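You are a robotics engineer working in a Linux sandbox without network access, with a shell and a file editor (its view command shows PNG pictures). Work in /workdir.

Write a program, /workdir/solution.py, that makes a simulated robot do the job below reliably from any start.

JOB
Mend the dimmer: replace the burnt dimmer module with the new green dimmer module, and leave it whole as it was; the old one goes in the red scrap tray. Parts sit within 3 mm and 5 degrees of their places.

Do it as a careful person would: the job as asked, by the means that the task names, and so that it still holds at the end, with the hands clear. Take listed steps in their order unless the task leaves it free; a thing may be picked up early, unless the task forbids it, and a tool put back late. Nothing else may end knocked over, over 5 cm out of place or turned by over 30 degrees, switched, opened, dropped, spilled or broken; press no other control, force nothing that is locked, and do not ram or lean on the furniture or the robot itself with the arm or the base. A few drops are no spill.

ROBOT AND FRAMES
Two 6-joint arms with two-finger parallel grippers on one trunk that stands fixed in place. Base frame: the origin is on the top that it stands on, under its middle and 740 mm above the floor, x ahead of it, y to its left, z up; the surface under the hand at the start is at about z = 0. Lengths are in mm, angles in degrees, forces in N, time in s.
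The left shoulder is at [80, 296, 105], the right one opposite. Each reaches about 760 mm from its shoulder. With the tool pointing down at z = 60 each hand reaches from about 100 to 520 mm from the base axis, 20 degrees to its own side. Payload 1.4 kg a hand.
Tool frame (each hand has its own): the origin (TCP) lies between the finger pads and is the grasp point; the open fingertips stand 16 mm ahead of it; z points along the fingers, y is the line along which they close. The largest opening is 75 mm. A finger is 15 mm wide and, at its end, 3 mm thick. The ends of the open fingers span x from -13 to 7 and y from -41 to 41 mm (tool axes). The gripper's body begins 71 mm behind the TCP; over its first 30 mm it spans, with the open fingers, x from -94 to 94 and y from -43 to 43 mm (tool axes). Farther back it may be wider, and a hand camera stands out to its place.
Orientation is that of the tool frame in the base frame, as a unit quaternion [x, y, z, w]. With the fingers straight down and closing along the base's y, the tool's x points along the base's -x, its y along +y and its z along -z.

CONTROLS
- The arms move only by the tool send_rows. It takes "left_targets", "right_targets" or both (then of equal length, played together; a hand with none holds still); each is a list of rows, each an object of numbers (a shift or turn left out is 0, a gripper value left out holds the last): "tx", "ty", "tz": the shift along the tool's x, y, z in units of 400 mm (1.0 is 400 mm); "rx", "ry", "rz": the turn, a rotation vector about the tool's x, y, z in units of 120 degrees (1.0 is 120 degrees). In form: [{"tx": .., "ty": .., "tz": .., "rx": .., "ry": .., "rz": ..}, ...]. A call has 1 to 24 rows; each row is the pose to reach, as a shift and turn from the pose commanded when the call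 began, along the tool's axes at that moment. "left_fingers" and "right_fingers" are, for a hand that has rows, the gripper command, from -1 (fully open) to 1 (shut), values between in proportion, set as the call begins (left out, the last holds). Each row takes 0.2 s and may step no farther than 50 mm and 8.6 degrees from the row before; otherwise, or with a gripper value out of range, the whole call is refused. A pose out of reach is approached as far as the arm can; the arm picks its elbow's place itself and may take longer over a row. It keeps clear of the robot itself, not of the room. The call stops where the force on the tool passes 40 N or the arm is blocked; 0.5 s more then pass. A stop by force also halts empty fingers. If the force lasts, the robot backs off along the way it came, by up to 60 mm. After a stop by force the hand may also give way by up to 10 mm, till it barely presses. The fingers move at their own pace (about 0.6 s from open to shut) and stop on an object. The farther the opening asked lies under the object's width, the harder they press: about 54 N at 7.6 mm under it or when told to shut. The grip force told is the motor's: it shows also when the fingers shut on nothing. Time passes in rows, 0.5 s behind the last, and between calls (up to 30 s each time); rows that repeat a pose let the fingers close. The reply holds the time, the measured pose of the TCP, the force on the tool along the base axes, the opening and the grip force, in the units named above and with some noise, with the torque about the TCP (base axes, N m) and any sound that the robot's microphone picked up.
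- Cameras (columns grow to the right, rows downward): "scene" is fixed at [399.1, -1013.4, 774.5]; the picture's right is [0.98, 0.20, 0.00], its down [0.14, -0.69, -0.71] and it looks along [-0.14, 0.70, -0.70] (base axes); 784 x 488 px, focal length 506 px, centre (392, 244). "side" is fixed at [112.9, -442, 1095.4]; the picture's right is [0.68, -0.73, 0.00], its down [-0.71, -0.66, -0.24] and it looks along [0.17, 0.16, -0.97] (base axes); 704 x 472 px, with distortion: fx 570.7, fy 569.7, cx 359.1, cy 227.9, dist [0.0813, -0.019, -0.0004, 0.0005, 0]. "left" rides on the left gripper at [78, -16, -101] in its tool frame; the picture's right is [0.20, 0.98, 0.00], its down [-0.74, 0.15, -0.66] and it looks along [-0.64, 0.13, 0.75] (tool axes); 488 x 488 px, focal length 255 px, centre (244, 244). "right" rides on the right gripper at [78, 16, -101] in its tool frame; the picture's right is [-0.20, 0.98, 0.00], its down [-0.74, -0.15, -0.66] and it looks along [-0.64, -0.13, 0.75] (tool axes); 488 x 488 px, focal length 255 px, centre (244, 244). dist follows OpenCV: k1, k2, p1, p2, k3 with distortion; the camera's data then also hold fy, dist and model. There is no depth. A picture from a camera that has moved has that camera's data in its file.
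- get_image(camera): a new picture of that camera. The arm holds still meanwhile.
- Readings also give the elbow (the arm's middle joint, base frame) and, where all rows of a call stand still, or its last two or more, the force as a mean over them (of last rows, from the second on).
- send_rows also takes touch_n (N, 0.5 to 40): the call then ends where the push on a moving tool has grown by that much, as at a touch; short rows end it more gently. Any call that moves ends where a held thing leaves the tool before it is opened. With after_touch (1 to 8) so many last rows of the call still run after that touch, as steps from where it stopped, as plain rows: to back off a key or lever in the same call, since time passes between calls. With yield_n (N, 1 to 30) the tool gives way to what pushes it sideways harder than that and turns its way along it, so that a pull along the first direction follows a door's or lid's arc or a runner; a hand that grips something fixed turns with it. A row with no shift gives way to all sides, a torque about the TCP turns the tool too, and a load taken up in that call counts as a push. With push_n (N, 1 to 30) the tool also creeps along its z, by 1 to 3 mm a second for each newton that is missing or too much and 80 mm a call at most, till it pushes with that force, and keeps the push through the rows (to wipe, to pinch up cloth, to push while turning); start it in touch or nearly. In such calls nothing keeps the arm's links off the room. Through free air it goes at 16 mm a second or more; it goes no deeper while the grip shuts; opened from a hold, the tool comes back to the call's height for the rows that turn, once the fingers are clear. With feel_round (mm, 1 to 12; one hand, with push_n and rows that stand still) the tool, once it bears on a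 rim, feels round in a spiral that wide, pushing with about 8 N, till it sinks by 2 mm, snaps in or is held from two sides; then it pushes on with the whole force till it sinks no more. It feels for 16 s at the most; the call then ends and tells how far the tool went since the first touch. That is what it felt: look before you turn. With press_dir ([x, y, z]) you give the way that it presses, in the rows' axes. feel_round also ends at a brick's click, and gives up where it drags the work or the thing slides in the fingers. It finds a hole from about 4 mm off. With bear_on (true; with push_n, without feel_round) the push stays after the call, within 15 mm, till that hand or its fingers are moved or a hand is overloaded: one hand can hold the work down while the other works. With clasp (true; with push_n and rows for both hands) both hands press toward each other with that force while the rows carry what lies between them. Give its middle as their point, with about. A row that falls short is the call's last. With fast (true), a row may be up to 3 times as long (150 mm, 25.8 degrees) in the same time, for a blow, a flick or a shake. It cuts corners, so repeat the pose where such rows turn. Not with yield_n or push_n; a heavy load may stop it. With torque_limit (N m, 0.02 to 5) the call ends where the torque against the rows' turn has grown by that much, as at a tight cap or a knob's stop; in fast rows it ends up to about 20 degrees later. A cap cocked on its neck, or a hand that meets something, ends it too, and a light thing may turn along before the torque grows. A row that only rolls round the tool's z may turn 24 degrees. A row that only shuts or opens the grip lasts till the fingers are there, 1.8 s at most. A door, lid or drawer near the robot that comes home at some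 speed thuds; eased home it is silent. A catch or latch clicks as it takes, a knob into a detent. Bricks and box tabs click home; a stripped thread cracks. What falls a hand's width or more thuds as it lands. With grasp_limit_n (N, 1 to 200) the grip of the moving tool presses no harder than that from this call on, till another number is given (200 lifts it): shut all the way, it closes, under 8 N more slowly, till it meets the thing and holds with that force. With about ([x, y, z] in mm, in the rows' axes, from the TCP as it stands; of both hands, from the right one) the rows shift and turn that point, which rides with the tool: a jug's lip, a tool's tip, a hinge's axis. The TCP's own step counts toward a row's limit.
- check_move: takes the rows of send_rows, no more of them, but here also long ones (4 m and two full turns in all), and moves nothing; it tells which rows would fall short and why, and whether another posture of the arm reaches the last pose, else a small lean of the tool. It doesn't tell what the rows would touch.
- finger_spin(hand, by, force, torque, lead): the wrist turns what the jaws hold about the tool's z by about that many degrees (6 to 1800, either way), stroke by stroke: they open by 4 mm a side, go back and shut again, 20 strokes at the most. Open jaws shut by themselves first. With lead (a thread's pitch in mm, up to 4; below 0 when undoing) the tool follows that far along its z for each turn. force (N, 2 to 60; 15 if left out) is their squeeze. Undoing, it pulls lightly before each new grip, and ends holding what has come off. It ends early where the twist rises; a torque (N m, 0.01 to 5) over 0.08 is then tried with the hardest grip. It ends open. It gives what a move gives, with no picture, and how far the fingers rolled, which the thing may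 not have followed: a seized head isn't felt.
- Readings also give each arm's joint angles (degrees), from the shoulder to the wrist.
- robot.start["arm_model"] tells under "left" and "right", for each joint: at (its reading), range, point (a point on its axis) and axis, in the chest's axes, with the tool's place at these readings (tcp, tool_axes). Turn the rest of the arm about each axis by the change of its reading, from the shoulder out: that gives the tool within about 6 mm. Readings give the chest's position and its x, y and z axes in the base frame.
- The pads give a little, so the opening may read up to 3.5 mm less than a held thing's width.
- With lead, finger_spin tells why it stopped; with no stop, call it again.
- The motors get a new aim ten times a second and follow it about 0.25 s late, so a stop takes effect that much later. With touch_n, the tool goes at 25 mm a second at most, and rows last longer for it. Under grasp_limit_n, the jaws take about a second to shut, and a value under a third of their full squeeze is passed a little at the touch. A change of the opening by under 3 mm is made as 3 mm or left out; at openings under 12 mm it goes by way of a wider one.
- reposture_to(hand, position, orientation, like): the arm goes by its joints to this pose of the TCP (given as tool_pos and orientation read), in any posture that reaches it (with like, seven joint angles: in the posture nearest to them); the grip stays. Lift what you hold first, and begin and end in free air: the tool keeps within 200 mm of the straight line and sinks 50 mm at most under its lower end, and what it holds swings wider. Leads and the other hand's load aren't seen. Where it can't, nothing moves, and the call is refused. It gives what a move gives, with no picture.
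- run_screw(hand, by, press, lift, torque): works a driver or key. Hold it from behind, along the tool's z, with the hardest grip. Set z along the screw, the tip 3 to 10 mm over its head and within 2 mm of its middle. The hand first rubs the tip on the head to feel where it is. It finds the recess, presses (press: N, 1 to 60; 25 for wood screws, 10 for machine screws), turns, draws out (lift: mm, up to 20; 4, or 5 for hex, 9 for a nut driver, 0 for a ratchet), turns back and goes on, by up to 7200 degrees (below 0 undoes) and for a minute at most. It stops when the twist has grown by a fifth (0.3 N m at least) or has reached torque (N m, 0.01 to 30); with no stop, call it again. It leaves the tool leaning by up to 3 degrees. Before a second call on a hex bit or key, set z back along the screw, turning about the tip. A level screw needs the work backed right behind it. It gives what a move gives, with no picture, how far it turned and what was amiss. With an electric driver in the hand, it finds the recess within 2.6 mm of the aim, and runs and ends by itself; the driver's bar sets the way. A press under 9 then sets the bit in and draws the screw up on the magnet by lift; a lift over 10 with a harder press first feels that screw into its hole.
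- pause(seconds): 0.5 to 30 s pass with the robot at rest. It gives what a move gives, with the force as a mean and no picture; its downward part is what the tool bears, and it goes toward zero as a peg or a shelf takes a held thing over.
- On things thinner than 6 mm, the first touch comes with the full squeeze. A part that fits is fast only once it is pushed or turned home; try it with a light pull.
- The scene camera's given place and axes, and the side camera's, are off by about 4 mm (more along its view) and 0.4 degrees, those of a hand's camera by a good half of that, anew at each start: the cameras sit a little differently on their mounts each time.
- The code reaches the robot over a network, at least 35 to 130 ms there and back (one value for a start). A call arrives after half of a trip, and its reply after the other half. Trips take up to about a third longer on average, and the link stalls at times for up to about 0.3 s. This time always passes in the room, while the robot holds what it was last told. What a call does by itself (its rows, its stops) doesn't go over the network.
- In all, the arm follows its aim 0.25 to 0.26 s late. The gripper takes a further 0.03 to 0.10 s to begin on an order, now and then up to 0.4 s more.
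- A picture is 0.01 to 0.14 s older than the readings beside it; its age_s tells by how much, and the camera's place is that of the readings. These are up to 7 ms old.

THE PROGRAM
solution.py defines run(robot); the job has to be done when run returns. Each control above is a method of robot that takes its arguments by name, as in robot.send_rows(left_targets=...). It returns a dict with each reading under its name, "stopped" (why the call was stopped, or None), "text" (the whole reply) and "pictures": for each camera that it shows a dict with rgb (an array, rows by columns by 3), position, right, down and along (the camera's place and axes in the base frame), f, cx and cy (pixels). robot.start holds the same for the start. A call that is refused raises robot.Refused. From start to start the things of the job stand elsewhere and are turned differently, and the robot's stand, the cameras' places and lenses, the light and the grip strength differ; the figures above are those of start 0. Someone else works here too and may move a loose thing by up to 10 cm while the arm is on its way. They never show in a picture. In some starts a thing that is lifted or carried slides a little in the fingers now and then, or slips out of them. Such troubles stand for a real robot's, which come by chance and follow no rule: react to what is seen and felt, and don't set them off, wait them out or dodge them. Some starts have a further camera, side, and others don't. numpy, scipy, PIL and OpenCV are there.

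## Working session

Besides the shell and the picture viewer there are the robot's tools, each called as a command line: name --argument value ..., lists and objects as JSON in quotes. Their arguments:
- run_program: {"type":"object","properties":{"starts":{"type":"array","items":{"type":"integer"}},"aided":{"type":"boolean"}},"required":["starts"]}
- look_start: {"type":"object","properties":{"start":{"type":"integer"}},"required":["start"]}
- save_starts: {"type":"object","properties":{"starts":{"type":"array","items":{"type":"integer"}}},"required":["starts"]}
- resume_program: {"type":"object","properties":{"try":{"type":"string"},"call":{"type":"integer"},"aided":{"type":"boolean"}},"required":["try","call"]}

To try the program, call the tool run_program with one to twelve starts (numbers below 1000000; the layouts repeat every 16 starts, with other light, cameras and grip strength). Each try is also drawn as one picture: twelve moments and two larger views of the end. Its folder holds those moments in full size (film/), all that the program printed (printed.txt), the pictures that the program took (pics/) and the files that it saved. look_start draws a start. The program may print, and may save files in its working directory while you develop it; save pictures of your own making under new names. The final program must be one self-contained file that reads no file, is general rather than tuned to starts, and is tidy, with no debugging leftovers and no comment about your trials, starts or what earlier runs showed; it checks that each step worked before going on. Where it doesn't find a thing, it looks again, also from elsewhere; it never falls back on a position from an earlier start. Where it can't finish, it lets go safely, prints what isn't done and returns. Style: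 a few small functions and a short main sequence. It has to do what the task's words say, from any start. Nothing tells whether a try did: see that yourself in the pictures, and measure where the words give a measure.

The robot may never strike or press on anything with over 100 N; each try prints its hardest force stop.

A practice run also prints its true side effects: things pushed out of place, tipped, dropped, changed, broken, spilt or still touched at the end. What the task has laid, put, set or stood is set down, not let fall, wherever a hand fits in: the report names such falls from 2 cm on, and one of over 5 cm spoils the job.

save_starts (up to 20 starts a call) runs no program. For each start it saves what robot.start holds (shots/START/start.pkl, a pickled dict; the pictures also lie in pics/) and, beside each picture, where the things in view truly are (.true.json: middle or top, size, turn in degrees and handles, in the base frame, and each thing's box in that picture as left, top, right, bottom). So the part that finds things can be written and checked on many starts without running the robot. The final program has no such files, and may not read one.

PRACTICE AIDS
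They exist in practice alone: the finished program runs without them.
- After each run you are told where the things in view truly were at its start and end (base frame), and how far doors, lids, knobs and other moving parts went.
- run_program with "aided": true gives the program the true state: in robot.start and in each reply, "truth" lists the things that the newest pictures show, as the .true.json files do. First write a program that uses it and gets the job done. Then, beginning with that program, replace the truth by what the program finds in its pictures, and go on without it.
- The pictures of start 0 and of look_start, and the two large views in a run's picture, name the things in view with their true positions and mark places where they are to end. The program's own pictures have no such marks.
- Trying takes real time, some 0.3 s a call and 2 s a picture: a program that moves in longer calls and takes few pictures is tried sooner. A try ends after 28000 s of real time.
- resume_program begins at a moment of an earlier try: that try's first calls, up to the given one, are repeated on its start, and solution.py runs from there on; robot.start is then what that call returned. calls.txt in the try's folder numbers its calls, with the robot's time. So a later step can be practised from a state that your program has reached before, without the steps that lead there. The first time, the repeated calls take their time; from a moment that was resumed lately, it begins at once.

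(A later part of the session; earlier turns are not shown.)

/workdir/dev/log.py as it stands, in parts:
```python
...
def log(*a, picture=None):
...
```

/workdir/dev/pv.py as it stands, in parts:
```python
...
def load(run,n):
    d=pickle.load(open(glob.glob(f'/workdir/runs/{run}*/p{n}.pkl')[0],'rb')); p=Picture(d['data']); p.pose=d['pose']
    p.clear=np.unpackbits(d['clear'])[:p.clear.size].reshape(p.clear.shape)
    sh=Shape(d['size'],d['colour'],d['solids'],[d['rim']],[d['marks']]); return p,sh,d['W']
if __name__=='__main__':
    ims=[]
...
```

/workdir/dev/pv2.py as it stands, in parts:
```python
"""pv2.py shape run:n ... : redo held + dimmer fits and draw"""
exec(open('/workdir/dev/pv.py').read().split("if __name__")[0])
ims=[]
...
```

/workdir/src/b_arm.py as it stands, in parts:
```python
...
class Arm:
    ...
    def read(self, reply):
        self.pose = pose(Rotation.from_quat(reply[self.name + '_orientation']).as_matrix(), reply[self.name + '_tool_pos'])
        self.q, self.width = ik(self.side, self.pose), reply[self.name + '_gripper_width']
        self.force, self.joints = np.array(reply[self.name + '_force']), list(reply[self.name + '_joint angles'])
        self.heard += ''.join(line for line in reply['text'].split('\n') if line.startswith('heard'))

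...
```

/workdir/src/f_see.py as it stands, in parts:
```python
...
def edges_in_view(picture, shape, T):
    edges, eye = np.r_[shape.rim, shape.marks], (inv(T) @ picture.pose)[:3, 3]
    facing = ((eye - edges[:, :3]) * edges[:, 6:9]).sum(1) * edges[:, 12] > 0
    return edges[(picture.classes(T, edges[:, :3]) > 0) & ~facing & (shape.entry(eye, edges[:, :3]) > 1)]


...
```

```bash
cd /workdir; cat runs/037_start9/log.txt | cut -c1-220
```

```text
settle [-2.18 -1.42  6.13] q err [-0.13 -0.79 -0.24  0.3  -0.55 -0.12] drag [ 0.22  0.75  0.7  -0.65  0.72  0.45] 
   nudge [-1.28 -1.22 -1.27] [ 0.03  0.29 -0.03] step [ 0.18  0.77  0.24 -0.29  0.44  0.16] got [ 0.01  1.13  0.05 -0.3   0.29  0.02] 
   nudge [ 0.02 -0.42 -1.27] [ 0.14 -0.01  0.08] step [ 0.17  0.    0.11 -0.    0.15  0.16] got [ 0.09 -0.08  0.11 -0.04  0.32 -0.01] 
   nudge [ 0.72  0.08 -1.47] [ 0.14 -0.01  0.23] step [ 0.01  0.    0.06 -0.    0.    0.1 ] got [ 0.13 -0.04  0.12 -0.07 -0.   -0.02] 
   nudge [ 1.02  1.28 -2.67] [0.45 0.1  0.23] step [ 0.    0.    0.03 -0.    0.    0.  ] got [0.1  0.13 0.12 0.08 0.02 0.1 ] 
   nudge [ 1.02  1.38 -0.77] [0.45 0.1  0.23] step [ 0.    0.    0.   -0.18  0.    0.  ] got [ 0.01 -0.02  0.05 -0.03 -0.    0.01] 
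   nudge [ 0.82  1.78 -0.47] [0.65 0.26 0.23] step [ 0.    0.04  0.15 -0.38  0.    0.  ] got [ 0.02  0.2   0.12 -0.07 -0.07  0.02] 
settle [-2.48 -1.05  5.75] q err [-0.16 -0.73 -0.24  0.39 -0.54 -0.14] drag [ 0.22  0.75  0.7  -0.65  0.72  0.45] 
   nudge [-1.78  0.55 -3.45] [ 0.44  0.36 -0.03] step [ 0.2   0.72  0.2  -0.34  0.44  0.17] got [ 0.02  1.1   0.54 -0.52  0.39  0.03] 
   nudge [ 0.32 -0.15 -4.15] [0.24 0.2  0.08] step [ 0.2   0.    0.   -0.28  0.    0.16] got [ 0.21  0.11 -0.06 -0.3   0.06  0.11] 
   nudge [ 0.62 -0.15 -4.05] [0.09 0.14 0.23] step [ 0.    0.    0.01 -0.    0.    0.  ] got [ 0.06 -0.15  0.18 -0.2  -0.01 -0.1 ] 
   nudge [ 0.62 -0.05 -4.05] [0.09 0.14 0.23] step [ 0.    0.    0.04 -0.    0.    0.  ] got [ 0.01 -0.02  0.03 -0.01 -0.    0.01] 
   nudge [ 0.62 -0.25 -2.15] [0.09 0.14 0.23] step [ 0.    0.    0.04 -0.    0.    0.  ] got [-0.01  0.05 -0.05  0.    0.   -0.01] 
   nudge [ 0.72 -0.25 -0.15] [0.09 0.14 0.23] step [ 0.    0.    0.09 -0.    0.    0.  ] got [ 0.01  0.01 -0.01  0.01 -0.    0.01] 
settle [-2.25 -2.24  3.73] q err [-0.18 -0.4  -0.28  0.11 -0.54 -0.27] drag [ 0.22  0.75  0.7  -0.65  0.72  0.45] 
   nudge [-0.85  0.16 -0.47] [0.14 0.25 0.23] step [ 0.22  0.41  0.25 -0.07  0.45  0.29] got [0.18 0.51 0.26 0.02 0.37 0.03] 
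   nudge [ 0.65  0.46 -0.87] [ 0.2  -0.16 -0.12] step [ 0.03  0.    0.   -0.12  0.13  0.24] got [ 0.01 -0.    0.06 -0.16  0.4   0.38] 
   nudge [ 0.65  0.56 -0.87] [ 0.2  -0.16 -0.12] step [ 0.    0.    0.   -0.04  0.    0.  ] got [ 0.01 -0.02  0.03 -0.01 -0.    0.01] 
   nudge [ 0.75  0.56 -0.97] [ 0.2  -0.16 -0.12] step [ 0.    0.    0.   -0.06  0.    0.  ] got [ 0.01  0.01  0.   -0.02 -0.    0.01] 
   nudge [0.45 0.46 1.03] [ 0.2  -0.16 -0.12] step [ 0.    0.07  0.1  -0.18  0.    0.  ] got [-0.04 -0.01  0.01 -0.    0.   -0.04] 
   nudge [ 0.45 -0.44  2.13] [ 0.05 -0.22 -0.12] step [ 0.    0.26  0.26 -0.4   0.    0.  ] got [-0.05  0.06  0.09 -0.31 -0.01 -0.05] 
settle [-2.99 -1.15  5.8 ] q err [-0.24 -0.85 -0.07  0.26 -0.46 -0.38] drag [ 0.22  0.75  0.7  -0.65  0.72  0.45] 
   nudge [-0.59  0.85 -4.2 ] [ 0.7   0.36 -0.13] step [ 0.27  0.78  0.14 -0.31  0.4   0.38] got [ 0.23  1.54  0.08 -0.17  0.4   0.49] 
   nudge [ 0.11 -0.25 -4.1 ] [ 0.5   0.2  -0.13] step [ 0.03  0.    0.   -0.24  0.    0.  ] got [ 0.    0.05 -0.14 -0.15  0.07  0.  ] 
   nudge [ 0.31 -0.75 -4.2 ] [ 0.3   0.04 -0.13] step [ 0.    0.    0.01 -0.    0.    0.  ] got [-0.03 -0.12  0.17 -0.3   0.07 -0.03] 
   nudge [ 0.31 -0.65 -4.3 ] [ 0.45  0.1  -0.13] step [ 0.    0.    0.12 -0.    0.    0.  ] got [ 0.    0.15 -0.18  0.2   0.01  0.  ] 
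   nudge [ 0.01 -0.25 -3.  ] [ 0.45  0.1  -0.13] step [ 0.    0.    0.12 -0.    0.    0.  ] got [-0.02 -0.1   0.31 -0.21  0.   -0.02] 
   nudge [ 0.01 -0.15 -1.1 ] [ 0.5   0.2  -0.13] step [ 0.02  0.    0.03 -0.    0.    0.  ] got [ 0.04  0.07 -0.07  0.09 -0.08  0.04] 
settle [-2.37 -2.92  6.29] q err [-0.18 -0.56 -0.63  0.39 -0.63 -0.43] drag [ 0.22  0.75  0.7  -0.65  0.72  0.45] 
   nudge [-0.47  0.98 -1.21] [ 0.24  0.2  -0.03] step [ 0.22  0.65  0.46 -0.2   0.53  0.44] got [ 0.21  0.64  0.83 -0.37  0.54  0.48] 
   nudge [-0.57  0.98 -1.61] [ 0.29  0.04 -0.02] step [ 0.01  0.    0.   -0.25  0.    0.  ] got [-0.08 -0.01  0.1  -0.1   0.16 -0.08] 
   nudge [-0.37  1.28 -3.01] [ 0.39  0.25 -0.03] step [ 0.02  0.    0.   -0.26  0.    0.  ] got [ 0.1   0.17  0.09 -0.09 -0.15  0.1 ] 
   nudge [ 0.63 -1.22 -4.31] [ 0.09 -0.11 -0.02] step [ 0.    0.    0.   -0.31  0.    0.  ] got [-0.1   0.25 -0.17 -0.5   0.22 -0.1 ] 
   nudge [ 0.73 -1.02 -3.21] [ 0.09 -0.11 -0.02] step [ 0.    0.    0.25 -0.    0.    0.  ] got [ 0.02 -0.01  0.22 -0.21 -0.    0.02] 
   nudge [ 0.33  0.08 -2.21] [ 0.19  0.09 -0.02] step [ 0.    0.    0.23 -0.    0.    0.  ] got [ 0.07 -0.07  0.38 -0.13 -0.15  0.07] 
settle [-2.7  -1.42  5.25] q err [-0.17 -0.73 -0.12  0.2  -0.62 -0.16] drag [ 0.22  0.75  0.7  -0.65  0.72  0.45] 
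   nudge [-0.1  -0.42 -0.55] [0.09 0.14 0.08] step [ 0.22  0.68  0.17 -0.24  0.5   0.19] got [ 0.18  0.96 -0.09 -0.09  0.53  0.09] 
   nudge [-0.1  -0.42 -0.65] [0.09 0.14 0.08] step [ 0.01  0.    0.06 -0.    0.05  0.09] got [ 0.    0.    0.02 -0.02  0.    0.  ] 
   nudge [-0.1  -0.32 -0.75] [0.09 0.14 0.08] step [ 0.01  0.    0.06 -0.    0.04  0.09] got [ 0.01 -0.02  0.05 -0.03 -0.    0.01] 
   nudge [ 0.4   0.18 -1.55] [ 0.35 -0.11 -0.12] step [ 0.01  0.    0.04 -0.    0.04  0.09] got [-0.06  0.12  0.01  0.02  0.33  0.15] 
   nudge [0.5  0.28 0.35] [ 0.4  -0.   -0.02] step [ 0.    0.    0.09 -0.11  0.    0.  ] got [ 0.06  0.07 -0.07  0.09 -0.08 -0.05] 
   nudge [ 0.1  -0.12  1.65] [ 0.35 -0.11 -0.12] step [ 0.    0.09  0.35 -0.43  0.    0.  ] got [-0.11 -0.01  0.16 -0.24  0.08 -0.01] 
settle [-3.5  -0.8   4.78] q err [-0.35 -0.53 -0.28  0.56 -0.35 -0.33] drag [ 0.22  0.75  0.7  -0.65  0.72  0.45] 
   nudge [-1.3  -0.9   2.58] [-0.37 -0.02  0.08] step [ 0.36  0.59  0.16 -0.42  0.34  0.32] got [ 0.19  0.18  0.2  -0.47  0.23  0.09] 
   nudge [ 0.    1.1  -2.32] [0.34 0.15 0.13] step [ 0.15  0.33  0.1  -0.1   0.13  0.22] got [ 0.23  0.56  0.35 -0.19  0.12  0.19] 
   nudge [ 0.5   0.3  -3.32] [0.29 0.05 0.13] step [ 0.    0.    0.   -0.23  0.    0.  ] got [-0.01  0.16 -0.04 -0.21  0.08 -0.01] 
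   nudge [ 0.5   0.3  -3.42] [0.29 0.05 0.13] step [ 0.    0.    0.   -0.01  0.    0.  ] got [ 0.    0.    0.02 -0.02  0.    0.  ] 
   nudge [ 0.6   0.3  -1.42] [0.29 0.05 0.13] step [ 0.    0.    0.   -0.02  0.    0.  ] got [ 0.01  0.01 -0.01  0.01 -0.    0.01] 
   nudge [ 0.8   0.5  -1.02] [0.34 0.15 0.13] step [ 0.    0.    0.12 -0.14  0.    0.  ] got [ 0.07  0.11  0.21 -0.23 -0.08  0.07] 
settle [-3.57 -2.74  7.26] q err [-0.38 -0.5  -0.93  0.86 -0.53 -0.52] drag [ 0.22  0.75  0.7  -0.65  0.72  0.45] 
   nudge [-0.87  0.76 -1.14] [ 0.04  0.04 -0.02] step [ 0.39  0.73  0.55 -0.45  0.49  0.5 ] got [ 0.31  0.34  1.45 -1.17  0.51  0.48] 
   nudge [-0.67  1.06 -1.74] [0.24 0.2  0.08] step [ 0.07  0.    0.   -0.24  0.    0.04] got [ 0.08  0.22 -0.16  0.19 -0.07 -0.02] 
   nudge [ 0.13  1.96 -3.94] [0.54 0.31 0.13] step [ 0.02  0.    0.   -0.29  0.    0.09] got [ 0.15  0.27  0.13 -0.08  0.02  0.1 ] 
   nudge [ 0.83  1.26 -4.14] [0.34 0.15 0.13] step [ 0.    0.    0.   -0.41  0.    0.  ] got [ 0.02 -0.03  0.05 -0.27  0.07  0.02] 
   nudge [ 1.33  0.36 -2.64] [ 0.25 -0.06  0.13] step [ 0.    0.    0.   -0.19  0.    0.  ] got [-0.05  0.08 -0.05 -0.21  0.15 -0.05] 
   nudge [ 1.33  0.36 -0.64] [ 0.25 -0.06  0.13] step [ 0.    0.    0.03 -0.    0.    0.  ] got [0. 0. 0. 0. 0. 0.] 
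```

```bash
cd /workdir/runs; grep -n "STEP\|!!\|trouble\|^take\|^park" 033_start7/log.txt | cut -c1-230 | head -70; sed -n 1,75p 033_start7/log.txt | cut -c1-160
```

```text
1:STEP find the things  call 2 t 1.6
8:STEP take the knob off  call 8 t 14.3
30:take knob right 30.8 [ 0.28  0.15 -0.65 -0.16  0.15  0.  ] 
35:      !! 41 send_rows ['heard: pop'] None
38:park knob 141.01 [ 240. -300.    0.    0.    0.   30.] 
40:      !! 45 send_rows [] stopped in row 6 (right hand): the held thing left the tool; the commanded pose is now the measured one
41:trouble: the right arm was stopped: stopped in row 6 (right hand): the held thing left the tool; the commanded pose is now the measured one
42:trouble: the left arm fell short
43:STEP take the cover off  call 54 t 119.6
62:take cover right 58.2 [-2.06  1.03 -0.91 -0.42 -0.26  0.35] 
64:      !! 79 send_rows ['heard: pop'] None
67:park cover 141.57 [  90. -120.    0.    0.    0.    0.] 
71:STEP put the burnt module in the tray  call 88 t 186.0
77:take burnt module right 52.8 [ 0.04  0.09  1.36 -0.73 -0.32  0.14] 
78:trouble: the grasp of the burnt module failed
85:take burnt module left 37.0 [ 2.81  3.2  -0.61 -0.76  0.68  0.06] 
94:STEP fit the new module  call 126 t 260.8
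102:take new module right 37.2 [ 0.64 -1.69 -0.67 -0.07 -0.02 -0.18] 
117:STEP fit the cover  call 153 t 317.3
123:take cover right 58.2 [ 0.24 -0.11 -0.79 -0.45  0.32 -0.02] 
135:      !! 172 send_rows [] stopped in row 14 (right hand): the force on the tool passed its limit at 41 N (the readings are from after the stop); the commanded pose is now the measured one
136:trouble: the right arm was stopped: stopped in row 14 (right hand): the force on the tool passed its limit at 41 N (the readings are from after the stop); the commanded pose is now the measured one
147:      !! 185 send_rows [] stopped in row 15 (right hand): the force on the tool passed its limit at 42 N (the readings are from after the stop); the commanded pose is now the measured one
148:trouble: the right arm was stopped: stopped in row 15 (right hand): the force on the tool passed its limit at 42 N (the readings are from after the stop); the commanded pose is now the measured one
161:      !! 199 send_rows [] stopped in row 15 (right hand): the force on the tool passed its limit at 41 N (the readings are from after the stop); the commanded pose is now the measured one
162:trouble: the right arm was stopped: stopped in row 15 (right hand): the force on the tool passed its limit at 41 N (the readings are from after the stop); the commanded pose is now the measured one
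177:      !! 215 send_rows [] stopped in row 15 (right hand): the force on the tool passed its limit at 43 N (the readings are from after the stop); the commanded pose is now the measured one
178:trouble: the right arm was stopped: stopped in row 15 (right hand): the force on the tool passed its limit at 43 N (the readings are from after the stop); the commanded pose is now the measured one
285:trouble: the cover does not go in
328:      !! 385 send_rows [] stopped in row 12 (right hand): the held thing left the tool; the commanded pose is now the measured one
329:trouble: the right arm was stopped: stopped in row 12 (right hand): the held thing left the tool; the commanded pose is now the measured one
STEP find the things  call 2 t 1.6
  travel left spread 20 least 35.63 ends 35.63 
  travel right spread 0 least 25.49 ends 30.59 
survey leaflet 0.79 [ 549.44  -59.01    0.     -0.     -0.   -107.64] 
survey scrap tray 0.72 [263.48 352.21   0.     0.     0.   -57.57] 
survey dimmer 1.05 [ 247.26 -111.34    0.      0.      0.     76.47] 
survey new module 0.85 [ 315.12 -427.31    0.      0.      0.     -4.35] 
STEP take the knob off  call 8 t 14.3
choose dimmer [(54, 'left'), (50, 'left'), (45, 'left'), (60, 'right'), (54, 'right'), (50, 'right'), (45, 'right')] 
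  travel right spread 20 least 20.0 ends 20.0 
  spot dimmer 0.99 [ 250.58 -113.31    1.79   -0.43    0.73   77.49] [p0]
station right 3000 22.0 20.2 [300.  60.  30.] False [ 0.49 -0.41 -0.77] 
station left 3000 16.42 22.42 [ 250.58 -113.31   77.49] True [-0.64 -0.   -0.77] 
  travel right spread 20 least 15.95 ends 15.95 
  travel left spread 20 least 13.17 ends 13.17 
  travel left spread 20 least 8.42 ends 8.42 
  spot dimmer 0.92 [ 245.01 -112.66   18.3     0.57    6.     77.94] [p1]
  spot dimmer 0.93 [ 247.4  -110.04   17.91    0.87    6.23   77.9 ] [p2]
  descend miss [-5.17  1.17 -2.54 -0.25 -0.03 -0.19] 
  spot dimmer 0.91 [ 247.45 -110.32   18.44    0.75    6.16   77.88] [p3]
  descend miss [-0.1   0.97  0.31 -0.3   0.02  0.  ] 
  spot dimmer 0.94 [ 244.48 -104.14    2.59    2.71    4.81   77.83] [p4]
hold [-0.71 -0.32 -0.36 -0.01 -0.65  1.37] [-0.5  3.3 35.2] 
choose knob [(41, 'right'), (60, 'right'), (40, 'right'), (25, 'right'), (10, 'right')] 
  travel right spread 20 least 35.55 ends 35.55 
  spot dimmer 0.95 [ 248.01 -114.54    0.84   -0.35    1.06   77.35] [p5]
  travel right spread 20 least 37.63 ends 37.63 
  spot dimmer 0.96 [ 248.43 -113.68    0.66   -0.49    1.     77.37] [p6]
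  descend miss [-1.92  0.65 -0.25 -0.26  0.04  0.25] 
take knob right 30.8 [ 0.28  0.15 -0.65 -0.16  0.15  0.  ] 
  pull 8 [-1.4 -0.3  1. ] [ 0.5 -0.3 -6.9] [-0.5  3.3 35.2]  
  pull 16 [-1.4 -0.4  1.9] [ -1.3   1.6 -15.4] [-0.5  3.3 35.2]  
  pull 24 [-0.3  0.4  5.4] [ -1.3   1.4 -17.5] [-0.5  3.3 35.2]  
  pull 32 [0.9 1.7 8.9] [ -0.9   1.1 -17.6] [-0.5  3.3 35.2]  
      !! 41 send_rows ['heard: pop'] None
  pull 40 [-0.4  0.6 40.7] [-0.4 -0.5 -0.1] [-0.5  3.3 35.2] heard: pop 
  held knob 1.0 [ -0.5   -0.62  20.1    0.54   0.06 -90.  ] 
park knob 141.01 [ 240. -300.    0.    0.    0.   30.] 
  travel right spread 12 least 26.62 ends 35.0 
      !! 45 send_rows [] stopped in row 6 (right hand): the held thing left the tool; the commanded pose is now the measured one
trouble: the right arm was stopped: stopped in row 6 (right hand): the held thing left the tool; the commanded pose is now the measured one
trouble: the left arm fell short
STEP take the cover off  call 54 t 119.6
station right 3000 22.0 20.67 [180.   0.  90.] False [ 0.64 -0.   -0.77] 
station left 3000 16.4 22.4 [ 248.43 -113.68   77.38] True [-0.64 -0.   -0.77] 
  travel right spread 20 least 35.63 ends 35.63 
  travel left spread 20 least 12.41 ends 12.96 
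  travel left spread 20 least 31.14 ends 31.14 
  spot dimmer 0.9 [ 244.12 -115.57   17.85    0.48    5.85   78.16] [p7]
  spot dimmer 0.94 [ 248.94 -111.83   17.65    0.63    5.97   78.43] [p8]
  descend miss [-6.37 -1.24 -3.38  0.41 -0.48 -0.35] 
  spot dimmer 0.93 [ 248.96 -112.23   18.17    0.53    6.02   78.37] [p9]
  descend miss [-1.1  -0.54 -0.71  0.31 -0.09 -0.04] 
  spot dimmer 0.96 [ 245.3  -105.62    2.25    2.71    4.71   78.18] [p10]
hold [-1.05 -1.61  0.8   0.35 -1.5   1.56] [-0.5  2.2 34.3] 
choose cover [(-42, 'right'), (43, 'right'), (28, 'right'), (13, 'right')] 
  travel right spread 20 least 35.33 ends 35.33 
  spot dimmer 0.99 [ 252.23 -114.58    0.51   -0.51    0.18   77.55] [p11]
  travel right spread 20 least 29.3 ends 29.3 
  spot dimmer 0.98 [ 252.62 -115.2     0.51    0.01    0.62   77.16] [p12]
  descend miss [ 0.11 -0.57 -1.98 -0.3   0.04  0.76] 
take cover right 58.2 [-2.06  1.03 -0.91 -0.42 -0.26  0.35] 
  pull 8 [-0.2  0.   0.9] [ 0.6  1.7 -8.6] [-0.5  2.2 34.3]  
      !! 79 send_rows ['heard: pop'] None
  pull 16 [-1.  -0.7 14.3] [-0.5  0.8 -1.8] [-0.5  2.2 34.3] heard: pop 
  held cover 0.81 [16.72 -0.57 17.63  0.62 20.4  -0.24] 
park cover 141.57 [  90. -120.    0.    0.    0.    0.] 
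  travel right spread 20 least 15.53 ends 15.53 
  lower [-1.63 -0.49  4.54] [ 0.  -0.5  0.1] 
  lower [-1.23 -0.19  3.74] [-2.2  0.2  6.6] 
STEP put the burnt module in the tray  call 88 t 186.0
choose burnt module [(-32, 'right'), (17, 'right'), (12, 'right'), (8, 'right')] 
  travel right spread 20 least 28.25 ends 31.02 
  spot dimmer 0.99 [ 252.97 -116.     -0.32   -0.56    0.44   76.86] [p13]
  spot dimmer 0.96 [ 252.21 -115.06   -0.4    -0.87    0.38   77.01] [p14]
```

```bash
cd /workdir/runs; sed -n 8,60p 033_start4/log.txt | cut -c1-260; echo ======; sed -n 8,60p 033_start1/log.txt | cut -c1-200
```

```text
STEP take the knob off  call 8 t 13.0
choose dimmer [(60, 'left'), (60, 'left'), (54, 'left'), (50, 'left'), (45, 'left'), (-60, 'right'), (50, 'right'), (45, 'right')] 
  travel left spread 20 least 20.0 ends 20.0 
  spot dimmer 0.99 [271.87 185.22   1.51  -0.54   1.97  38.32] [p0]
station right 3000 10.27 16.27 [271.87 185.22  38.33] True [ 0.5  -0.18 -0.85] 
station left 3000 8.1 6.78 [180.  90.  60.] False [-0.64 -0.   -0.77] 
  travel left spread 20 least 16.52 ends 16.52 
  travel right spread 20 least 1.13 ends 1.13 
  travel right spread 20 least 1.13 ends 1.13 
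  spot dimmer 0.91 [270.02 190.49   4.83   3.14   1.02  35.66] [p1]
  spot dimmer 0.94 [273.01 188.3    4.43   3.31   0.97  35.18] [p2]
  descend miss [ 2.6  -1.55  1.16  0.23  0.07  0.42] 
trouble: the right arm fell short
station right 3000 14.94 13.16 [150.  60. -90.] False [-0.6  -0.22 -0.77] 
station left 3000 14.94 12.93 [150.  30. -90.] False [ 0.6  -0.22 -0.77] 
choose dimmer [(60, 'left'), (20, 'left'), (54, 'left'), (50, 'left'), (45, 'left'), (-60, 'right'), (10, 'right'), (5, 'right')] 
  travel right spread 12 least 11.69 ends 11.69 
  travel left spread 20 least 13.15 ends 13.15 
  spot dimmer 0.98 [272.06 185.67   1.17  -0.29   1.89  38.31] [p3]
  spot dimmer 0.97 [273.33 186.97   1.29  -0.41   1.97  38.66] [p4]
  descend miss [-0.78 -1.19 -0.31  0.24  0.35  0.05] 
take dimmer left 58.1 [ 1.25 -0.51  0.81 -0.18 -0.04  0.12] 
  held dimmer 0.92 [-1.19  0.2  28.01  0.33  0.03  0.02] 
  travel left spread 20 least -25.58 ends -25.58 
  lower [-0.64 -0.6   4.39] [ 0.5 -0.3  2.1] 
  lower [-0.94 -0.8   4.09] [0.4 0.4 4.9] 
  travel left spread 20 least 19.01 ends 19.01 
  travel right spread 0 least 0.77 ends 12.87 
  travel right spread 20 least 4.94 ends 4.94 
  spot dimmer 0.96 [147.38  61.4   10.61  -0.35   3.75 -92.59] [p5]
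  spot dimmer 0.94 [149.25  59.19  10.52  -0.5    3.65 -92.88] [p6]
  descend miss [-3.23  1.75 -3.01  0.22 -0.92 -0.11] 
  spot dimmer 0.93 [144.04  52.43  -2.34  -2.69   2.03 -92.59] [p7]
hold [ 0.25  2.6  -0.94 -0.61 -0.39 -0.97] [-1.2 -1.7 33.2] 
choose knob [(56, 'left'), (34, 'left'), (-51, 'left'), (-15, 'left')] 
  travel left spread 20 least 35.55 ends 35.55 
  spot dimmer 0.94 [145.86  59.8    3.55  -2.     1.6  -90.7 ] [p8]
  spot dimmer 0.93 [147.59  58.65   3.82  -2.26   1.53 -90.44] [p9]
  descend miss [-2.75  1.94  0.14 -0.14 -0.36 -0.55] 
take knob left 31.0 [-1.06 -0.45  1.73 -0.   -0.46 -0.33] 
  pull 8 [-0.6  0.6  0.4] [-2.   0.8 -4.5] [-1.2 -1.7 33.2]  
  pull 16 [-0.2  0.4  2.2] [ -1.   -0.1 -12.2] [-1.2 -1.7 33.2]  
  pull 24 [0.6 0.2 4. ] [ -2.2  -1.3 -16.5] [-1.2 -1.7 33.2]  
      !! 71 send_rows ['heard: pop'] stopped in row 3 (right hand): the force on the tool passed its limit at 40 N (the readings are from after the stop); the commanded pose is now the measured one
trouble: the left arm was stopped: stopped in row 3 (right hand): the force on the tool passed its limit at 40 N (the readings are from after the stop); the commanded pose is now the measured one
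trouble: it found no way there; nothing moved
station right 3000 14.68 20.68 [147.59  58.65 -90.44] True [-0.6  -0.22 -0.77] 
station left 3000 14.94 20.94 [147.59  58.65 -90.44] True [ 0.6  -0.22 -0.77] 
  travel right spread 0 least -24.67 ends -15.64 
  travel left spread 20 least 14.82 ends 14.82 
  travel left spread 20 least 5.76 ends 5.76 
  spot dimmer 0.73 [148.76  65.82   6.47  -3.13   0.89 -93.96] [p10]
  spot dimmer 0.65 [151.59  66.74   7.02  -2.93   0.75 -93.55] [p11]
======
STEP take the knob off  call 7 t 12.3
choose dimmer [(60, 'left'), (60, 'left'), (54, 'left'), (54, 'left'), (50, 'left'), (50, 'left'), (54, 'right'), (50, 'right'), (45, 'right')] 
  travel left spread 20 least 20.0 ends 20.0 
  spot dimmer 1.0 [225.32 185.12   0.39   1.16  -0.73  53.89] [p0]
station right 3000 22.0 20.79 [150.  90. -30.] False [-0.64  0.   -0.77] 
station left 3000 14.94 13.48 [150.  60.  90.] False [-0.6   0.22 -0.77] 
choose dimmer [(60, 'left'), (20, 'left'), (54, 'left'), (14, 'left'), (50, 'left'), (8, 'left'), (44, 'right'), (10, 'right'), (5, 'right')] 
  travel left spread 20 least 17.43 ends 17.43 
  spot dimmer 0.99 [225.8  186.61   0.45   1.1   -0.6   54.21] [p1]
  spot dimmer 0.98 [225.47 184.69   0.09   1.12  -0.76  53.95] [p2]
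  descend miss [ 1.06 -2.21 -2.88  0.48 -0.37  0.77] 
take dimmer left 58.1 [-1.39  0.38  0.92 -0.13 -0.14  0.1 ] 
  held dimmer 0.92 [ 0.9   0.04 28.06  0.3   0.04 -0.43] 
  travel left spread 20 least -24.7 ends -24.7 
  lower [ 0.24 -1.79  4.04] [ 0.1 -0.2 -0.2] 
  lower [ 0.44 -2.29  2.94] [ 0.2 -0.4  6.2] 
  travel left spread 20 least 35.63 ends 35.63 
  travel right spread 20 least 13.81 ends 13.81 
  travel right spread 20 least 8.93 ends 8.93 
  spot dimmer 0.9 [147.91  89.28   4.3    1.27   0.09 -28.93] [p3]
  spot dimmer 0.92 [145.94  90.16   3.85   1.32   0.21 -28.7 ] [p4]
  descend miss [ 1.64  0.17  1.02  0.12  0.53 -0.32] 
  spot dimmer 0.95 [146.95  86.35  -7.56   0.34  -0.64 -28.35] [p5]
hold [ 1.24  0.13 -0.09 -0.23 -0.37 -0.99] [-0.2  0.1 33.8] 
choose knob [(63, 'left'), (43, 'left'), (28, 'left'), (13, 'left')] 
  travel left spread 12 least 33.11 ends 35.52 
trouble: the left arm fell short
station right 3000 19.08 25.08 [146.95  86.35 -28.35] True [-0.64  0.   -0.77] 
station left 3000 21.91 21.35 [150.  30.  60.] False [-0.64 -0.   -0.77] 
  travel left spread 20 least 20.03 ends 20.03 
  travel right spread 0 least 19.59 ends 19.64 
  travel right spread 20 least 19.64 ends 19.64 
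  spot dimmer 0.9 [147.7   89.31   4.28   1.15   0.13 -28.93] [p6]
  spot dimmer 0.94 [146.81  89.98   4.21   1.29   0.21 -28.84] [p7]
  descend miss [-0.79  1.71 -3.05  0.19 -0.16 -0.22] 
  spot dimmer 0.94 [146.28  86.46  -7.75   0.24  -0.55 -28.25] [p8]
hold [-1.35 -0.23 -0.97  0.51 -0.77 -1.47] [ 0.1  0.9 32.9] 
choose knob [(63, 'left'), (43, 'left'), (28, 'left'), (13, 'left')] 
  travel left spread 20 least 33.32 ends 35.43 
trouble: the left arm fell short
station right 3000 18.65 24.65 [146.28  86.46 -28.25] True [-0.64  0.   -0.77] 
station left 3000 21.91 21.35 [150.  30.  60.] False [-0.64 -0.   -0.77] 
  travel left spread 0 least 23.55 ends 27.51 
  travel right spread 6 least 19.62 ends 19.91 
  travel right spread 20 least 19.91 ends 19.91 
  spot dimmer 0.91 [147.86  89.46   4.46   1.22   0.09 -29.02] [p9]
  spot dimmer 0.94 [147.9   89.77   4.04   1.34   0.2  -29.09] [p10]
  descend miss [-1.07 -0.3  -1.16 -0.25 -0.42  0.01] 
  spot dimmer 0.94 [145.84  86.53  -7.88   0.36  -0.64 -28.28] [p11]
hold [ 0.09  0.45 -0.09 -0.25 -0.51 -0.91] [ 1.3  0.5 34. ] 
choose knob [(63, 'left'), (43, 'left'), (28, 'left'), (13, 'left')] 
  travel left spread 20 least 34.53 ends 35.45 
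trouble: the left arm fell short
```

```bash
cd /workdir; cat dev/e22.py; ls runs/032_start12 runs/031_start12 | head -40; head -c 2500 runs/032_start12/log.txt
```

```text
def run(robot):
    job = Job(robot)
    job.survey([job.tray, job.dimmer, job.new])
    arm = job.arms[0]
    rng = np.random.default_rng(1)
    out = []
    for swing in (-75, -40, 0):
        job.travel(arm, np.array([swing, -10, 140, 30, 0, 0.]))
        n = 0
        while n < 70:
            q = np.array([swing + rng.uniform(-25, 15), rng.uniform(-45, 25), rng.uniform(135, 173), rng.uniform(-10, 85), rng.uniform(-45, 45), rng.uniform(-110, 110)])
            T = fk(1, q); c, r = arm.balls(q, 75); keep = np.r_[0:26, 30:len(r)]
            d = norm(c[keep, None] - POSTS[:, :3], axis=-1) - r[keep, None] - POSTS[:, 3]
            if not (-10 < d.min() < 70 and -110 < T[2, 3] < 120 and T[2, 2] < -.5): continue
            n += 1
            way = fk(1, np.linspace(arm.goal, q, 7)[1:])
            rows = [dict(zip(('tx', 'ty', 'tz', 'rx', 'ry', 'rz'), (untwist(U) / np.repeat([400, 120], 3)).tolist())) for U in inv(arm.aim) @ way]
            t = robot.check_move(left_targets=rows)['text']
            out.append((q, t))
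    _pk.dump(out, open('chk.pkl', 'wb'))
    for q, t in out[:4]: print(q, t[:400])
runs/031_start12:
calls.txt
film
film.png
pics
printed.txt
solution.py

runs/032_start12:
calls.txt
chk.pkl
film
film.png
pics
printed.txt
solution.pyhead: cannot open 'runs/032_start12/log.txt' for reading: No such file or directory
```

```bash
cd /workdir; python - <<'EOF'
import pickle,re,collections
o=pickle.load(open('runs/032_start12/chk.pkl','rb'))
c=collections.Counter(re.sub(r'-?\d+(\.\d+)?','#',t) for q,t in o)
for k,v in c.most_common(12): print(v,k[:700],'\n')
for q,t in o[:6]: print(q.round(0),t[:500])
EOF
```

```text
121 every row is in reach 

16 left hand would fall short: row # (row #: the arm would meet the robot's body; short by # mm and # degrees; no clear posture reaches the last pose from here; it does with the tool turned by [#, #, #] degrees about the base axes) 

16 left hand would fall short: row #, #, #, #, # (row #: the arm would meet the robot's body; short by # mm and # degrees; no clear posture reaches the last pose from here; it does with the tool turned by [#, #, #] degrees about the base axes) 

12 left hand would fall short: row #, # (row #: the arm would meet the robot's body; short by # mm and # degrees; no clear posture reaches the last pose from here; it does with the tool turned by [#, #, #] degrees about the base axes) 

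11 left hand would fall short: row #, #, # (row #: the arm would meet the robot's body; short by # mm and # degrees; no clear posture reaches the last pose from here; it does with the tool turned by [#, #, #] degrees about the base axes) 

5 left hand would fall short: row #, #, # (row #: the arm would meet the robot's body; short by # mm and # degrees; no clear posture reaches the last pose from here) 

5 left hand would fall short: row #, #, #, #, # (row #: the arm would meet the robot's body; short by # mm and # degrees; another posture of the arm reaches the last pose) 

5 left hand would fall short: row #, #, #, # (row #: the arm would meet the robot's body; short by # mm and # degrees; no clear posture reaches the last pose from here; it does with the tool turned by [#, #, #] degrees about the base axes) 

5 left hand would fall short: row #, #, #, #, # (row #: the arm would meet the robot's body; short by # mm and # degrees; no clear posture reaches the last pose from here) 

4 left hand would fall short: row #, #, #, # (row #: the arm would meet the robot's body; short by # mm and # degrees; no clear posture reaches the last pose from here) 

3 left hand would fall short: row #, #, #, #, #, # (row #: the arm would meet the robot's body; short by # mm and # degrees; no clear posture reaches the last pose from here; it does with the tool turned by [#, #, #] degrees about the base axes) 

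3 left hand would fall short: row #, # (row #: the arm would meet the robot's body; short by # mm and # degrees; no clear posture reaches the last pose from here) 

[-92. -27. 164.  17.  -1. 106.] every row is in reach
[-62.   6. 156.  16. -31. 103.] every row is in reach
[-89. -45. 160.  58.  30. -48.] left hand would fall short: row 6 (row 6: the arm would meet the robot's body; short by 18.0 mm and 6.0 degrees; no clear posture reaches the last pose from here; it does with the tool turned by [13.0, 2.0, 7.0] degrees about the base axes)
[-67. -41. 166.   6. -11. -40.] every row is in reach
[-65.  -1. 166.  22.   4. -67.] left hand would fall short: row 2, 3, 4, 5, 6 (row 2: the arm would meet the robot's body; short by 35.0 mm and 15.0 degrees; no clear posture reaches the last pose from here; it does with the tool turned by [0.0, 15.0, 2.0] degrees about the base axes)
[-72. -36. 149.  30.  15. -10.] every row is in reach
```

View /workdir/runs/029_start12/film.png

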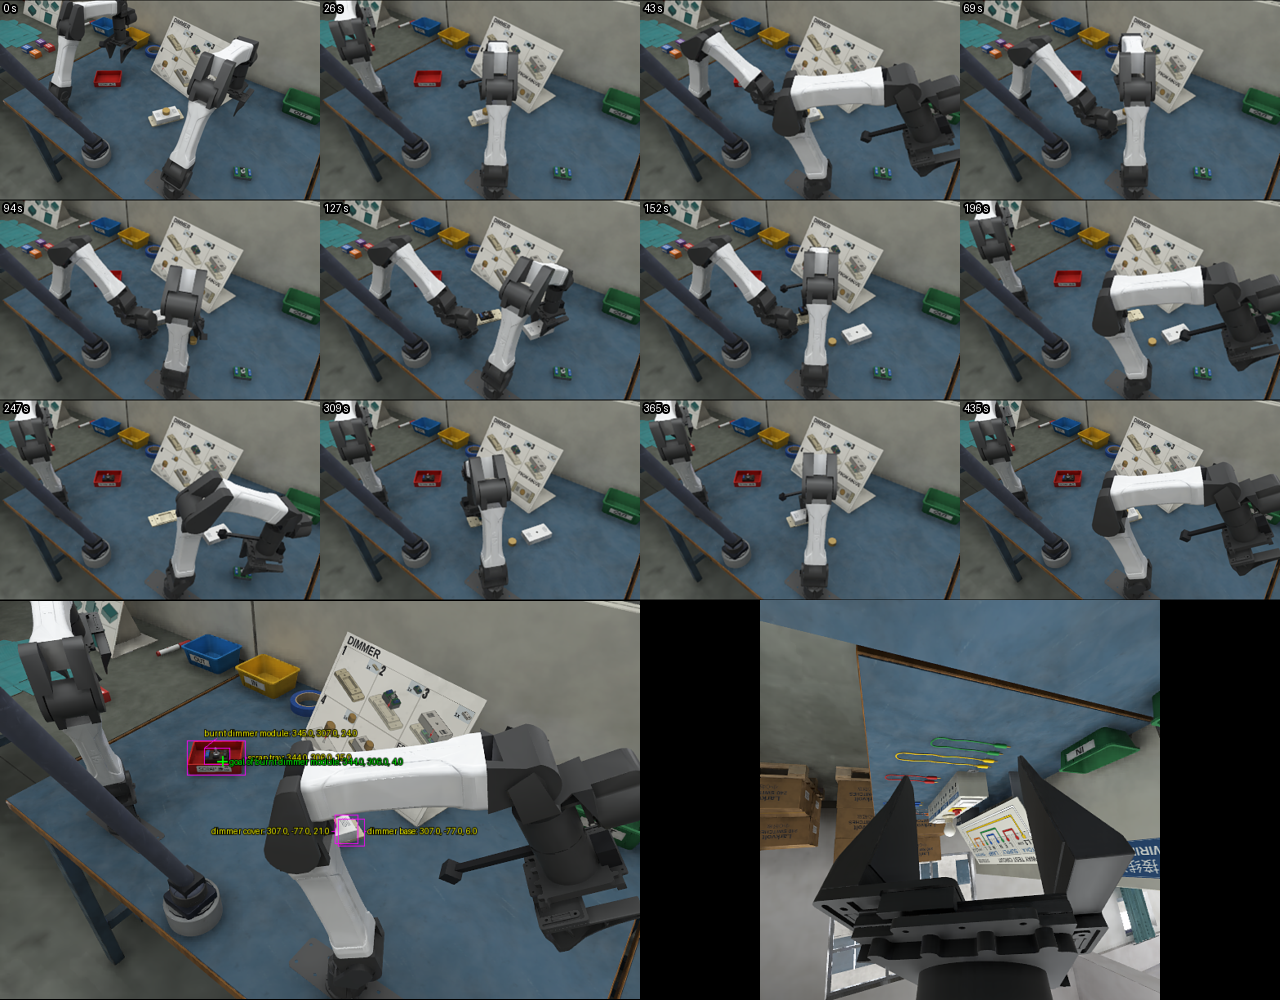

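```bash
cd /workdir/runs; cat 033_start3/log.txt | cut -c1-170 | head -120
```

```text
STEP find the things  call 2 t 1.7
  travel left spread 20 least 20.6 ends 20.6 
  travel right spread 20 least 35.63 ends 35.63 
survey leaflet 0.68 [570.14 -39.35   0.     0.     0.   -41.29] 
survey scrap tray 0.81 [155.09  43.55   0.     0.     0.   -12.27] 
survey dimmer 1.06 [ 240.1  -281.6     0.     -0.     -0.    -99.87] 
survey new module 0.97 [ 374.78 -157.6     0.     -0.     -0.   -115.09] 
STEP take the knob off  call 9 t 14.8
choose dimmer [(45, 'left'), (60, 'right'), (60, 'right'), (48, 'right'), (54, 'right'), (50, 'right'), (8, 'right')] 
  travel right spread 20 least 20.0 ends 20.0 
  spot dimmer 0.99 [ 245.5  -284.19    2.71    2.05    0.02 -104.49] [p0]
station right 3000 9.2 7.3 [ 150. -120.  -60.] False [-0.64  0.   -0.77] 
station left 3000 22.0 19.93 [ 120. -120. -150.] False [ 0.64  0.   -0.77] 
choose dimmer [(35, 'left'), (20, 'right'), (60, 'right'), (-23, 'right'), (54, 'right'), (50, 'right'), (45, 'right')] 
  travel right spread 20 least 16.46 ends 16.46 
  spot dimmer 0.96 [ 235.61 -279.59   -0.52    2.18    1.01 -104.47] [p1]
  travel right spread 20 least 18.82 ends 18.82 
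  spot dimmer 0.99 [ 234.48 -282.57   -0.25    2.13    1.42 -104.68] [p2]
  descend miss [ 0.14 -0.1  -1.05  0.02 -0.99  0.66] 
take dimmer right 58.1 [-3.23  2.55  1.55 -0.34 -0.54  0.2 ] 
  held dimmer 0.96 [  2.52  -0.58  27.26   0.44  -0.18 179.66] 
  travel right spread 20 least -28.42 ends -28.42 
  lower [-0.91  0.56  5.12] [ 0.1 -0.6  1.4] 
  lower [-1.01  0.96  4.72] [0.  0.5 7.3] 
  travel right spread 20 least 17.91 ends 17.91 
  travel left spread 20 least 13.41 ends 13.41 
  travel left spread 20 least 6.77 ends 6.77 
  spot dimmer 0.94 [ 121.83 -136.06    2.09    1.52   -2.54 -145.04] [p3]
  travel left spread 20 least 8.97 ends 9.14 
  spot dimmer 0.97 [ 121.05 -137.68    2.49    1.26   -2.91 -144.87] [p4]
  descend miss [-0.98  1.94  1.81 -0.17 -0.06 -0.31] 
  spot dimmer 0.93 [ 119.66 -129.97  -10.98    2.11   -0.54 -145.31] [p5]
hold [ 0.28  0.21 -0.52  0.46 -0.33  0.18] [ 2.  -1.6 33.6] 
choose knob [(39, 'right'), (63, 'right'), (43, 'right'), (28, 'right'), (13, 'right')] 
  travel right spread 20 least 32.83 ends 35.55 
  spot dimmer 0.9 [ 114.26 -122.94    1.23   -1.52    3.82 -149.38] [p6]
  spot dimmer 0.93 [ 114.13 -124.38    1.33   -2.05    4.02 -149.72] [p7]
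  descend miss [ 3.37 -1.22 -0.9  -0.08  0.3   0.64] 
take knob right 30.8 [-0.15 -0.89 -0.26  0.23  0.36  0.38] 
  pull 8 [-0.4 -1.1  1.2] [ 1.1 -0.9 -9.5] [ 2.  -1.6 33.6]  
      !! 54 send_rows ['heard: pop'] None
  pull 16 [ 0.8  3.8 17.3] [-0.2  0.7 -1.5] [ 2.  -1.6 33.6] heard: pop 
  held knob 1.0 [ -0.41  -0.37  18.53   0.43  -0.83 -90.38] 
park knob 144.39 [ -90. -180.    0.   -0.   -0. -150.] 
  travel right spread 12 least 29.25 ends 35.0 
  lower [-0.48  1.75  6.66] [-0.3  0.5  4.9] 
  lower [-0.58  1.75  6.46] [-0.2  0.3 11. ] 
STEP take the cover off  call 63 t 142.6
choose cover [(-42, 'right'), (43, 'right'), (28, 'right'), (13, 'right')] 
  travel right spread 20 least 8.64 ends 8.64 
  spot dimmer 0.98 [ 115.79 -115.38    2.87   -1.33    5.8  -149.07] [p8]
  spot dimmer 0.96 [ 116.12 -116.78    4.48   -1.74    5.97 -148.77] [p9]
  descend miss [-0.95 -2.78  1.51  0.8   0.39  0.  ] 
take cover right 58.1 [ 0.4  -0.81  1.25  0.7   0.05  0.28] 
      !! 72 send_rows ['heard: pop'] None
  pull 8 [0.9 0.6 9.1] [ 0.6 -0.3 -1.9] [ 2.  -1.6 33.6] heard: pop 
  held cover 0.8 [ 14.18  -0.42  15.87  30.99   0.88 176.9 ] 
park cover 142.36 [ 270. -270.    0.    0.    0.  150.] 
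  travel right spread 20 least -25.0 ends -25.0 
  lower [0.96 2.13 3.76] [0.5 0.  0.5] 
  lower [0.96 2.03 3.06] [-1.1 -1.   7.5] 
STEP put the burnt module in the tray  call 82 t 181.9
choose burnt module [(0, 'right'), (17, 'right'), (12, 'right'), (34, 'right')] 
  travel right spread 20 least 10.16 ends 10.16 
  spot dimmer 0.74 [ 124.25 -105.9     0.48   -3.21    5.85 -147.27] [p10]
  travel right spread 20 least 28.23 ends 28.28 
  spot dimmer 0.92 [ 113.67 -116.48    2.68   -3.47    6.77 -147.2 ] [p11]
  descend miss [  5.08  -1.89 -14.06  -0.77  -0.51   1.17] 
  spot dimmer 0.93 [ 111.24 -115.99    2.44   -4.06    6.87 -146.83] [p12]
  descend miss [ 5.97 -0.43 -0.39  0.09  1.64 -0.81] 
  spot dimmer 0.92 [ 111.74 -116.82    1.23   -4.02    6.31 -146.98] [p13]
  descend miss [-1.86 -1.44 -0.11  0.03 -0.6   0.03] 
take burnt module right 37.1 [-0.02 -2.24  0.9   0.63 -0.14 -0.34] 
  held burnt module 0.98 [ 19.21  -0.07  15.43  75.98   0.82 162.28] 
  travel left spread 20 least 35.63 ends 35.63 
  travel right spread 20 least 24.0 ends 24.0 
  held burnt module 0.38 [ 16.66  -0.23  16.25  75.67   0.69 161.96] 
  spot scrap tray 0.55 [154.16  39.22   8.04   1.19   3.5  -15.71] [p14]
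  travel right spread 20 least 19.0 ends 19.0 
  held burnt module 1.0 [ 20.17  -0.18  13.27  76.07   0.67 162.23] 
  spot scrap tray 0.84 [ 80.44  73.58   3.42   0.59   1.16 -18.04] [p15]
  travel right spread 20 least 17.86 ends 17.86 
  lower [-0.74 18.39 34.74] [ 0.9 -2.3 10.9] 
```

View /workdir/runs/033_start3/film.png

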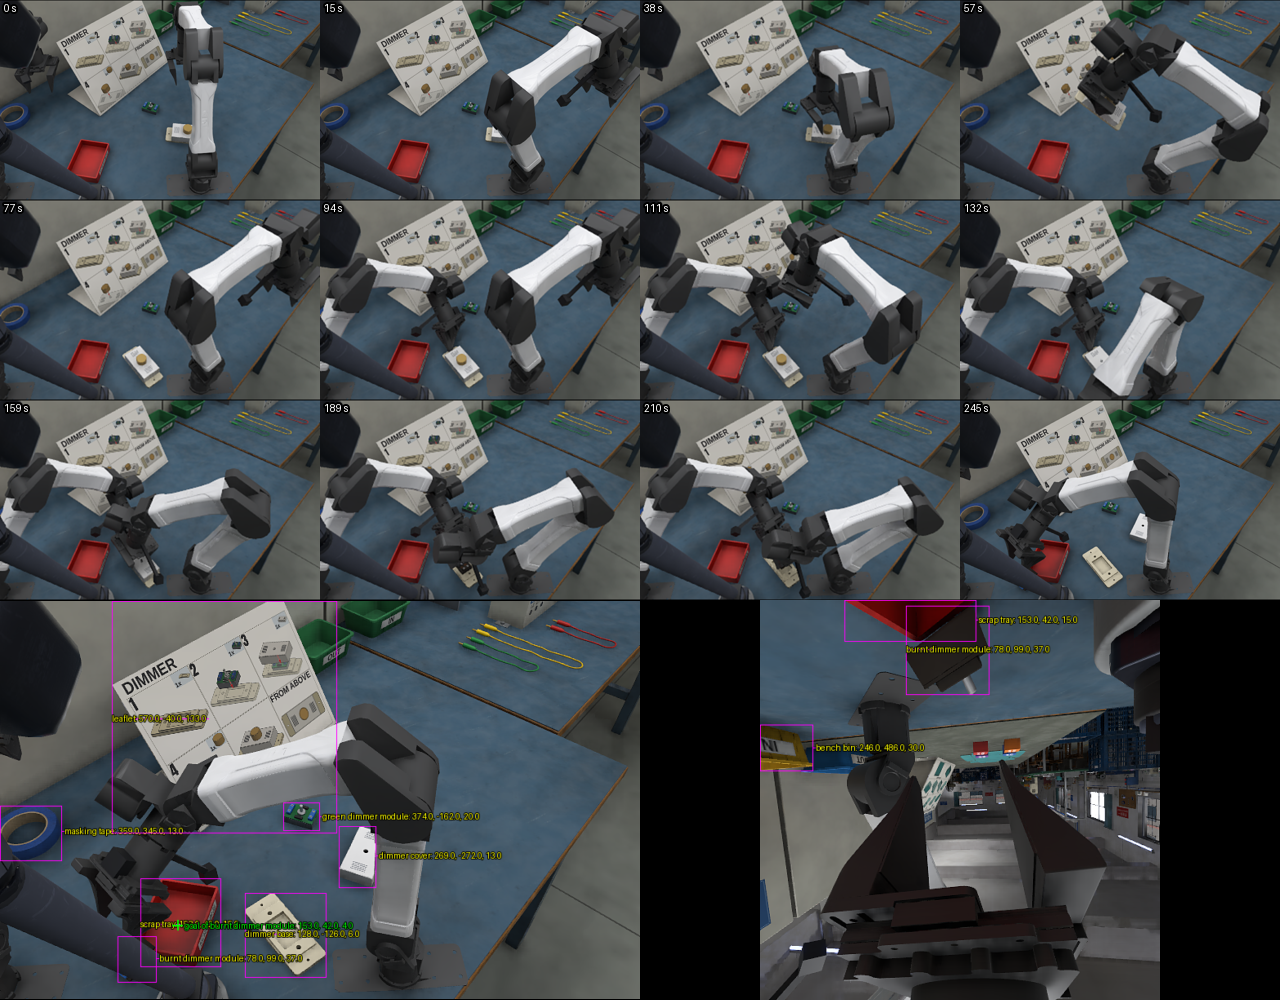

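```bash
cd /workdir; cat dev/pv.py | head -20; cat > /tmp/a.py <<'EOF'
exec(open('/workdir/dev/pv.py').read().split("if __name__")[0])
import re,glob,collections
out=collections.defaultdict(list)
for d in sorted(glob.glob('/workdir/runs/033_*')):
    run=d.split('/')[-1]
    for l in open(d+'/log.txt'):
        m=re.match(r'  spot (.*?) ([\d.]+) \[.*\[p(\d+)\]',l)
        if m and float(m[2])>.7:
            p,sh,W=load(run,m[3]); out[m[1]].append((round(len(edges_in_view(p,sh,W))/(len(sh.rim)+len(sh.marks)),2),run[9:]+':'+m[3]))
for k,v in out.items(): print(k,sorted(v)[:32],'median',np.median([a for a,b in v]))
EOF
python /tmp/a.py
```

```text
"""pv.py run n n ... : draws saved fits"""
exec(open('/workdir/dev/lib.py').read())
def load(run,n):
    d=pickle.load(open(glob.glob(f'/workdir/runs/{run}*/p{n}.pkl')[0],'rb')); p=Picture(d['data']); p.pose=d['pose']
    p.clear=np.unpackbits(d['clear'])[:p.clear.size].reshape(p.clear.shape)
    sh=Shape(d['size'],d['colour'],d['solids'],[d['rim']],[d['marks']]); return p,sh,d['W']
if __name__=='__main__':
    ims=[]
    for n in sys.argv[2:]:
        p,sh,W=load(sys.argv[1],n)
        full=np.ascontiguousarray((p.data['rgb']*(.6+.4*p.clear[...,None])).astype('u1')[...,::-1]); cv2.putText(full,n,(5,25),0,.8,(255,255,255),2)
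        try: z=draw(p,sh,W,488)
        except Exception: z=0*full
        ims+=[full,z]
    sheet(ims,4)
dimmer [(0.05, '7:100'), (0.05, '7:29'), (0.05, '7:33'), (0.05, '7:37'), (0.05, '7:42'), (0.05, '7:48'), (0.05, '9:122'), (0.05, '9:171'), (0.05, '9:221'), (0.05, '9:26'), (0.05, '9:273'), (0.05, '9:78'), (0.06, '5:28'), (0.06, '5:33'), (0.06, '5:39'), (0.06, '5:44'), (0.06, '5:49'), (0.06, '5:53'), (0.27, '3:11'), (0.27, '9:18'), (0.28, '3:12'), (0.28, '5:8'), (0.28, '9:10'), (0.29, '3:13'), (0.29, '3:8'), (0.29, '5:20'), (0.3, '3:9'), (0.3, '5:9'), (0.3, '7:11'), (0.3, '7:12'), (0.3, '9:11'), (0.31, '3:10')] median 0.38
scrap tray [(0.27, '5:12'), (0.32, '9:14'), (0.35, '7:17'), (0.37, '5:13'), (0.38, '9:15'), (0.39, '3:15'), (0.43, '7:18')] median 0.37
new module [(0.56, '9:16'), (0.58, '5:14'), (0.58, '5:16'), (0.58, '5:17'), (0.58, '5:19'), (0.59, '5:15'), (0.59, '5:18'), (0.63, '7:20'), (0.64, '7:19'), (0.64, '9:17')] median 0.585
cover [(0.58, '5:26'), (0.58, '5:27'), (0.58, '7:27'), (0.58, '7:28'), (0.58, '9:24'), (0.58, '9:25')] median 0.58
```

```bash
cd /workdir; python dev/pv.py 033_start3 14 15; cp v/m.png v/m1.png; python dev/pv.py 033_start5 12 13; python - <<'EOF'
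import cv2,numpy as np
a=cv2.imread('/workdir/v/m1.png');b=cv2.imread('/workdir/v/m.png'); cv2.imwrite('/workdir/v/m.png',np.vstack([a,b]))
EOF
```

```text
(no output)
```

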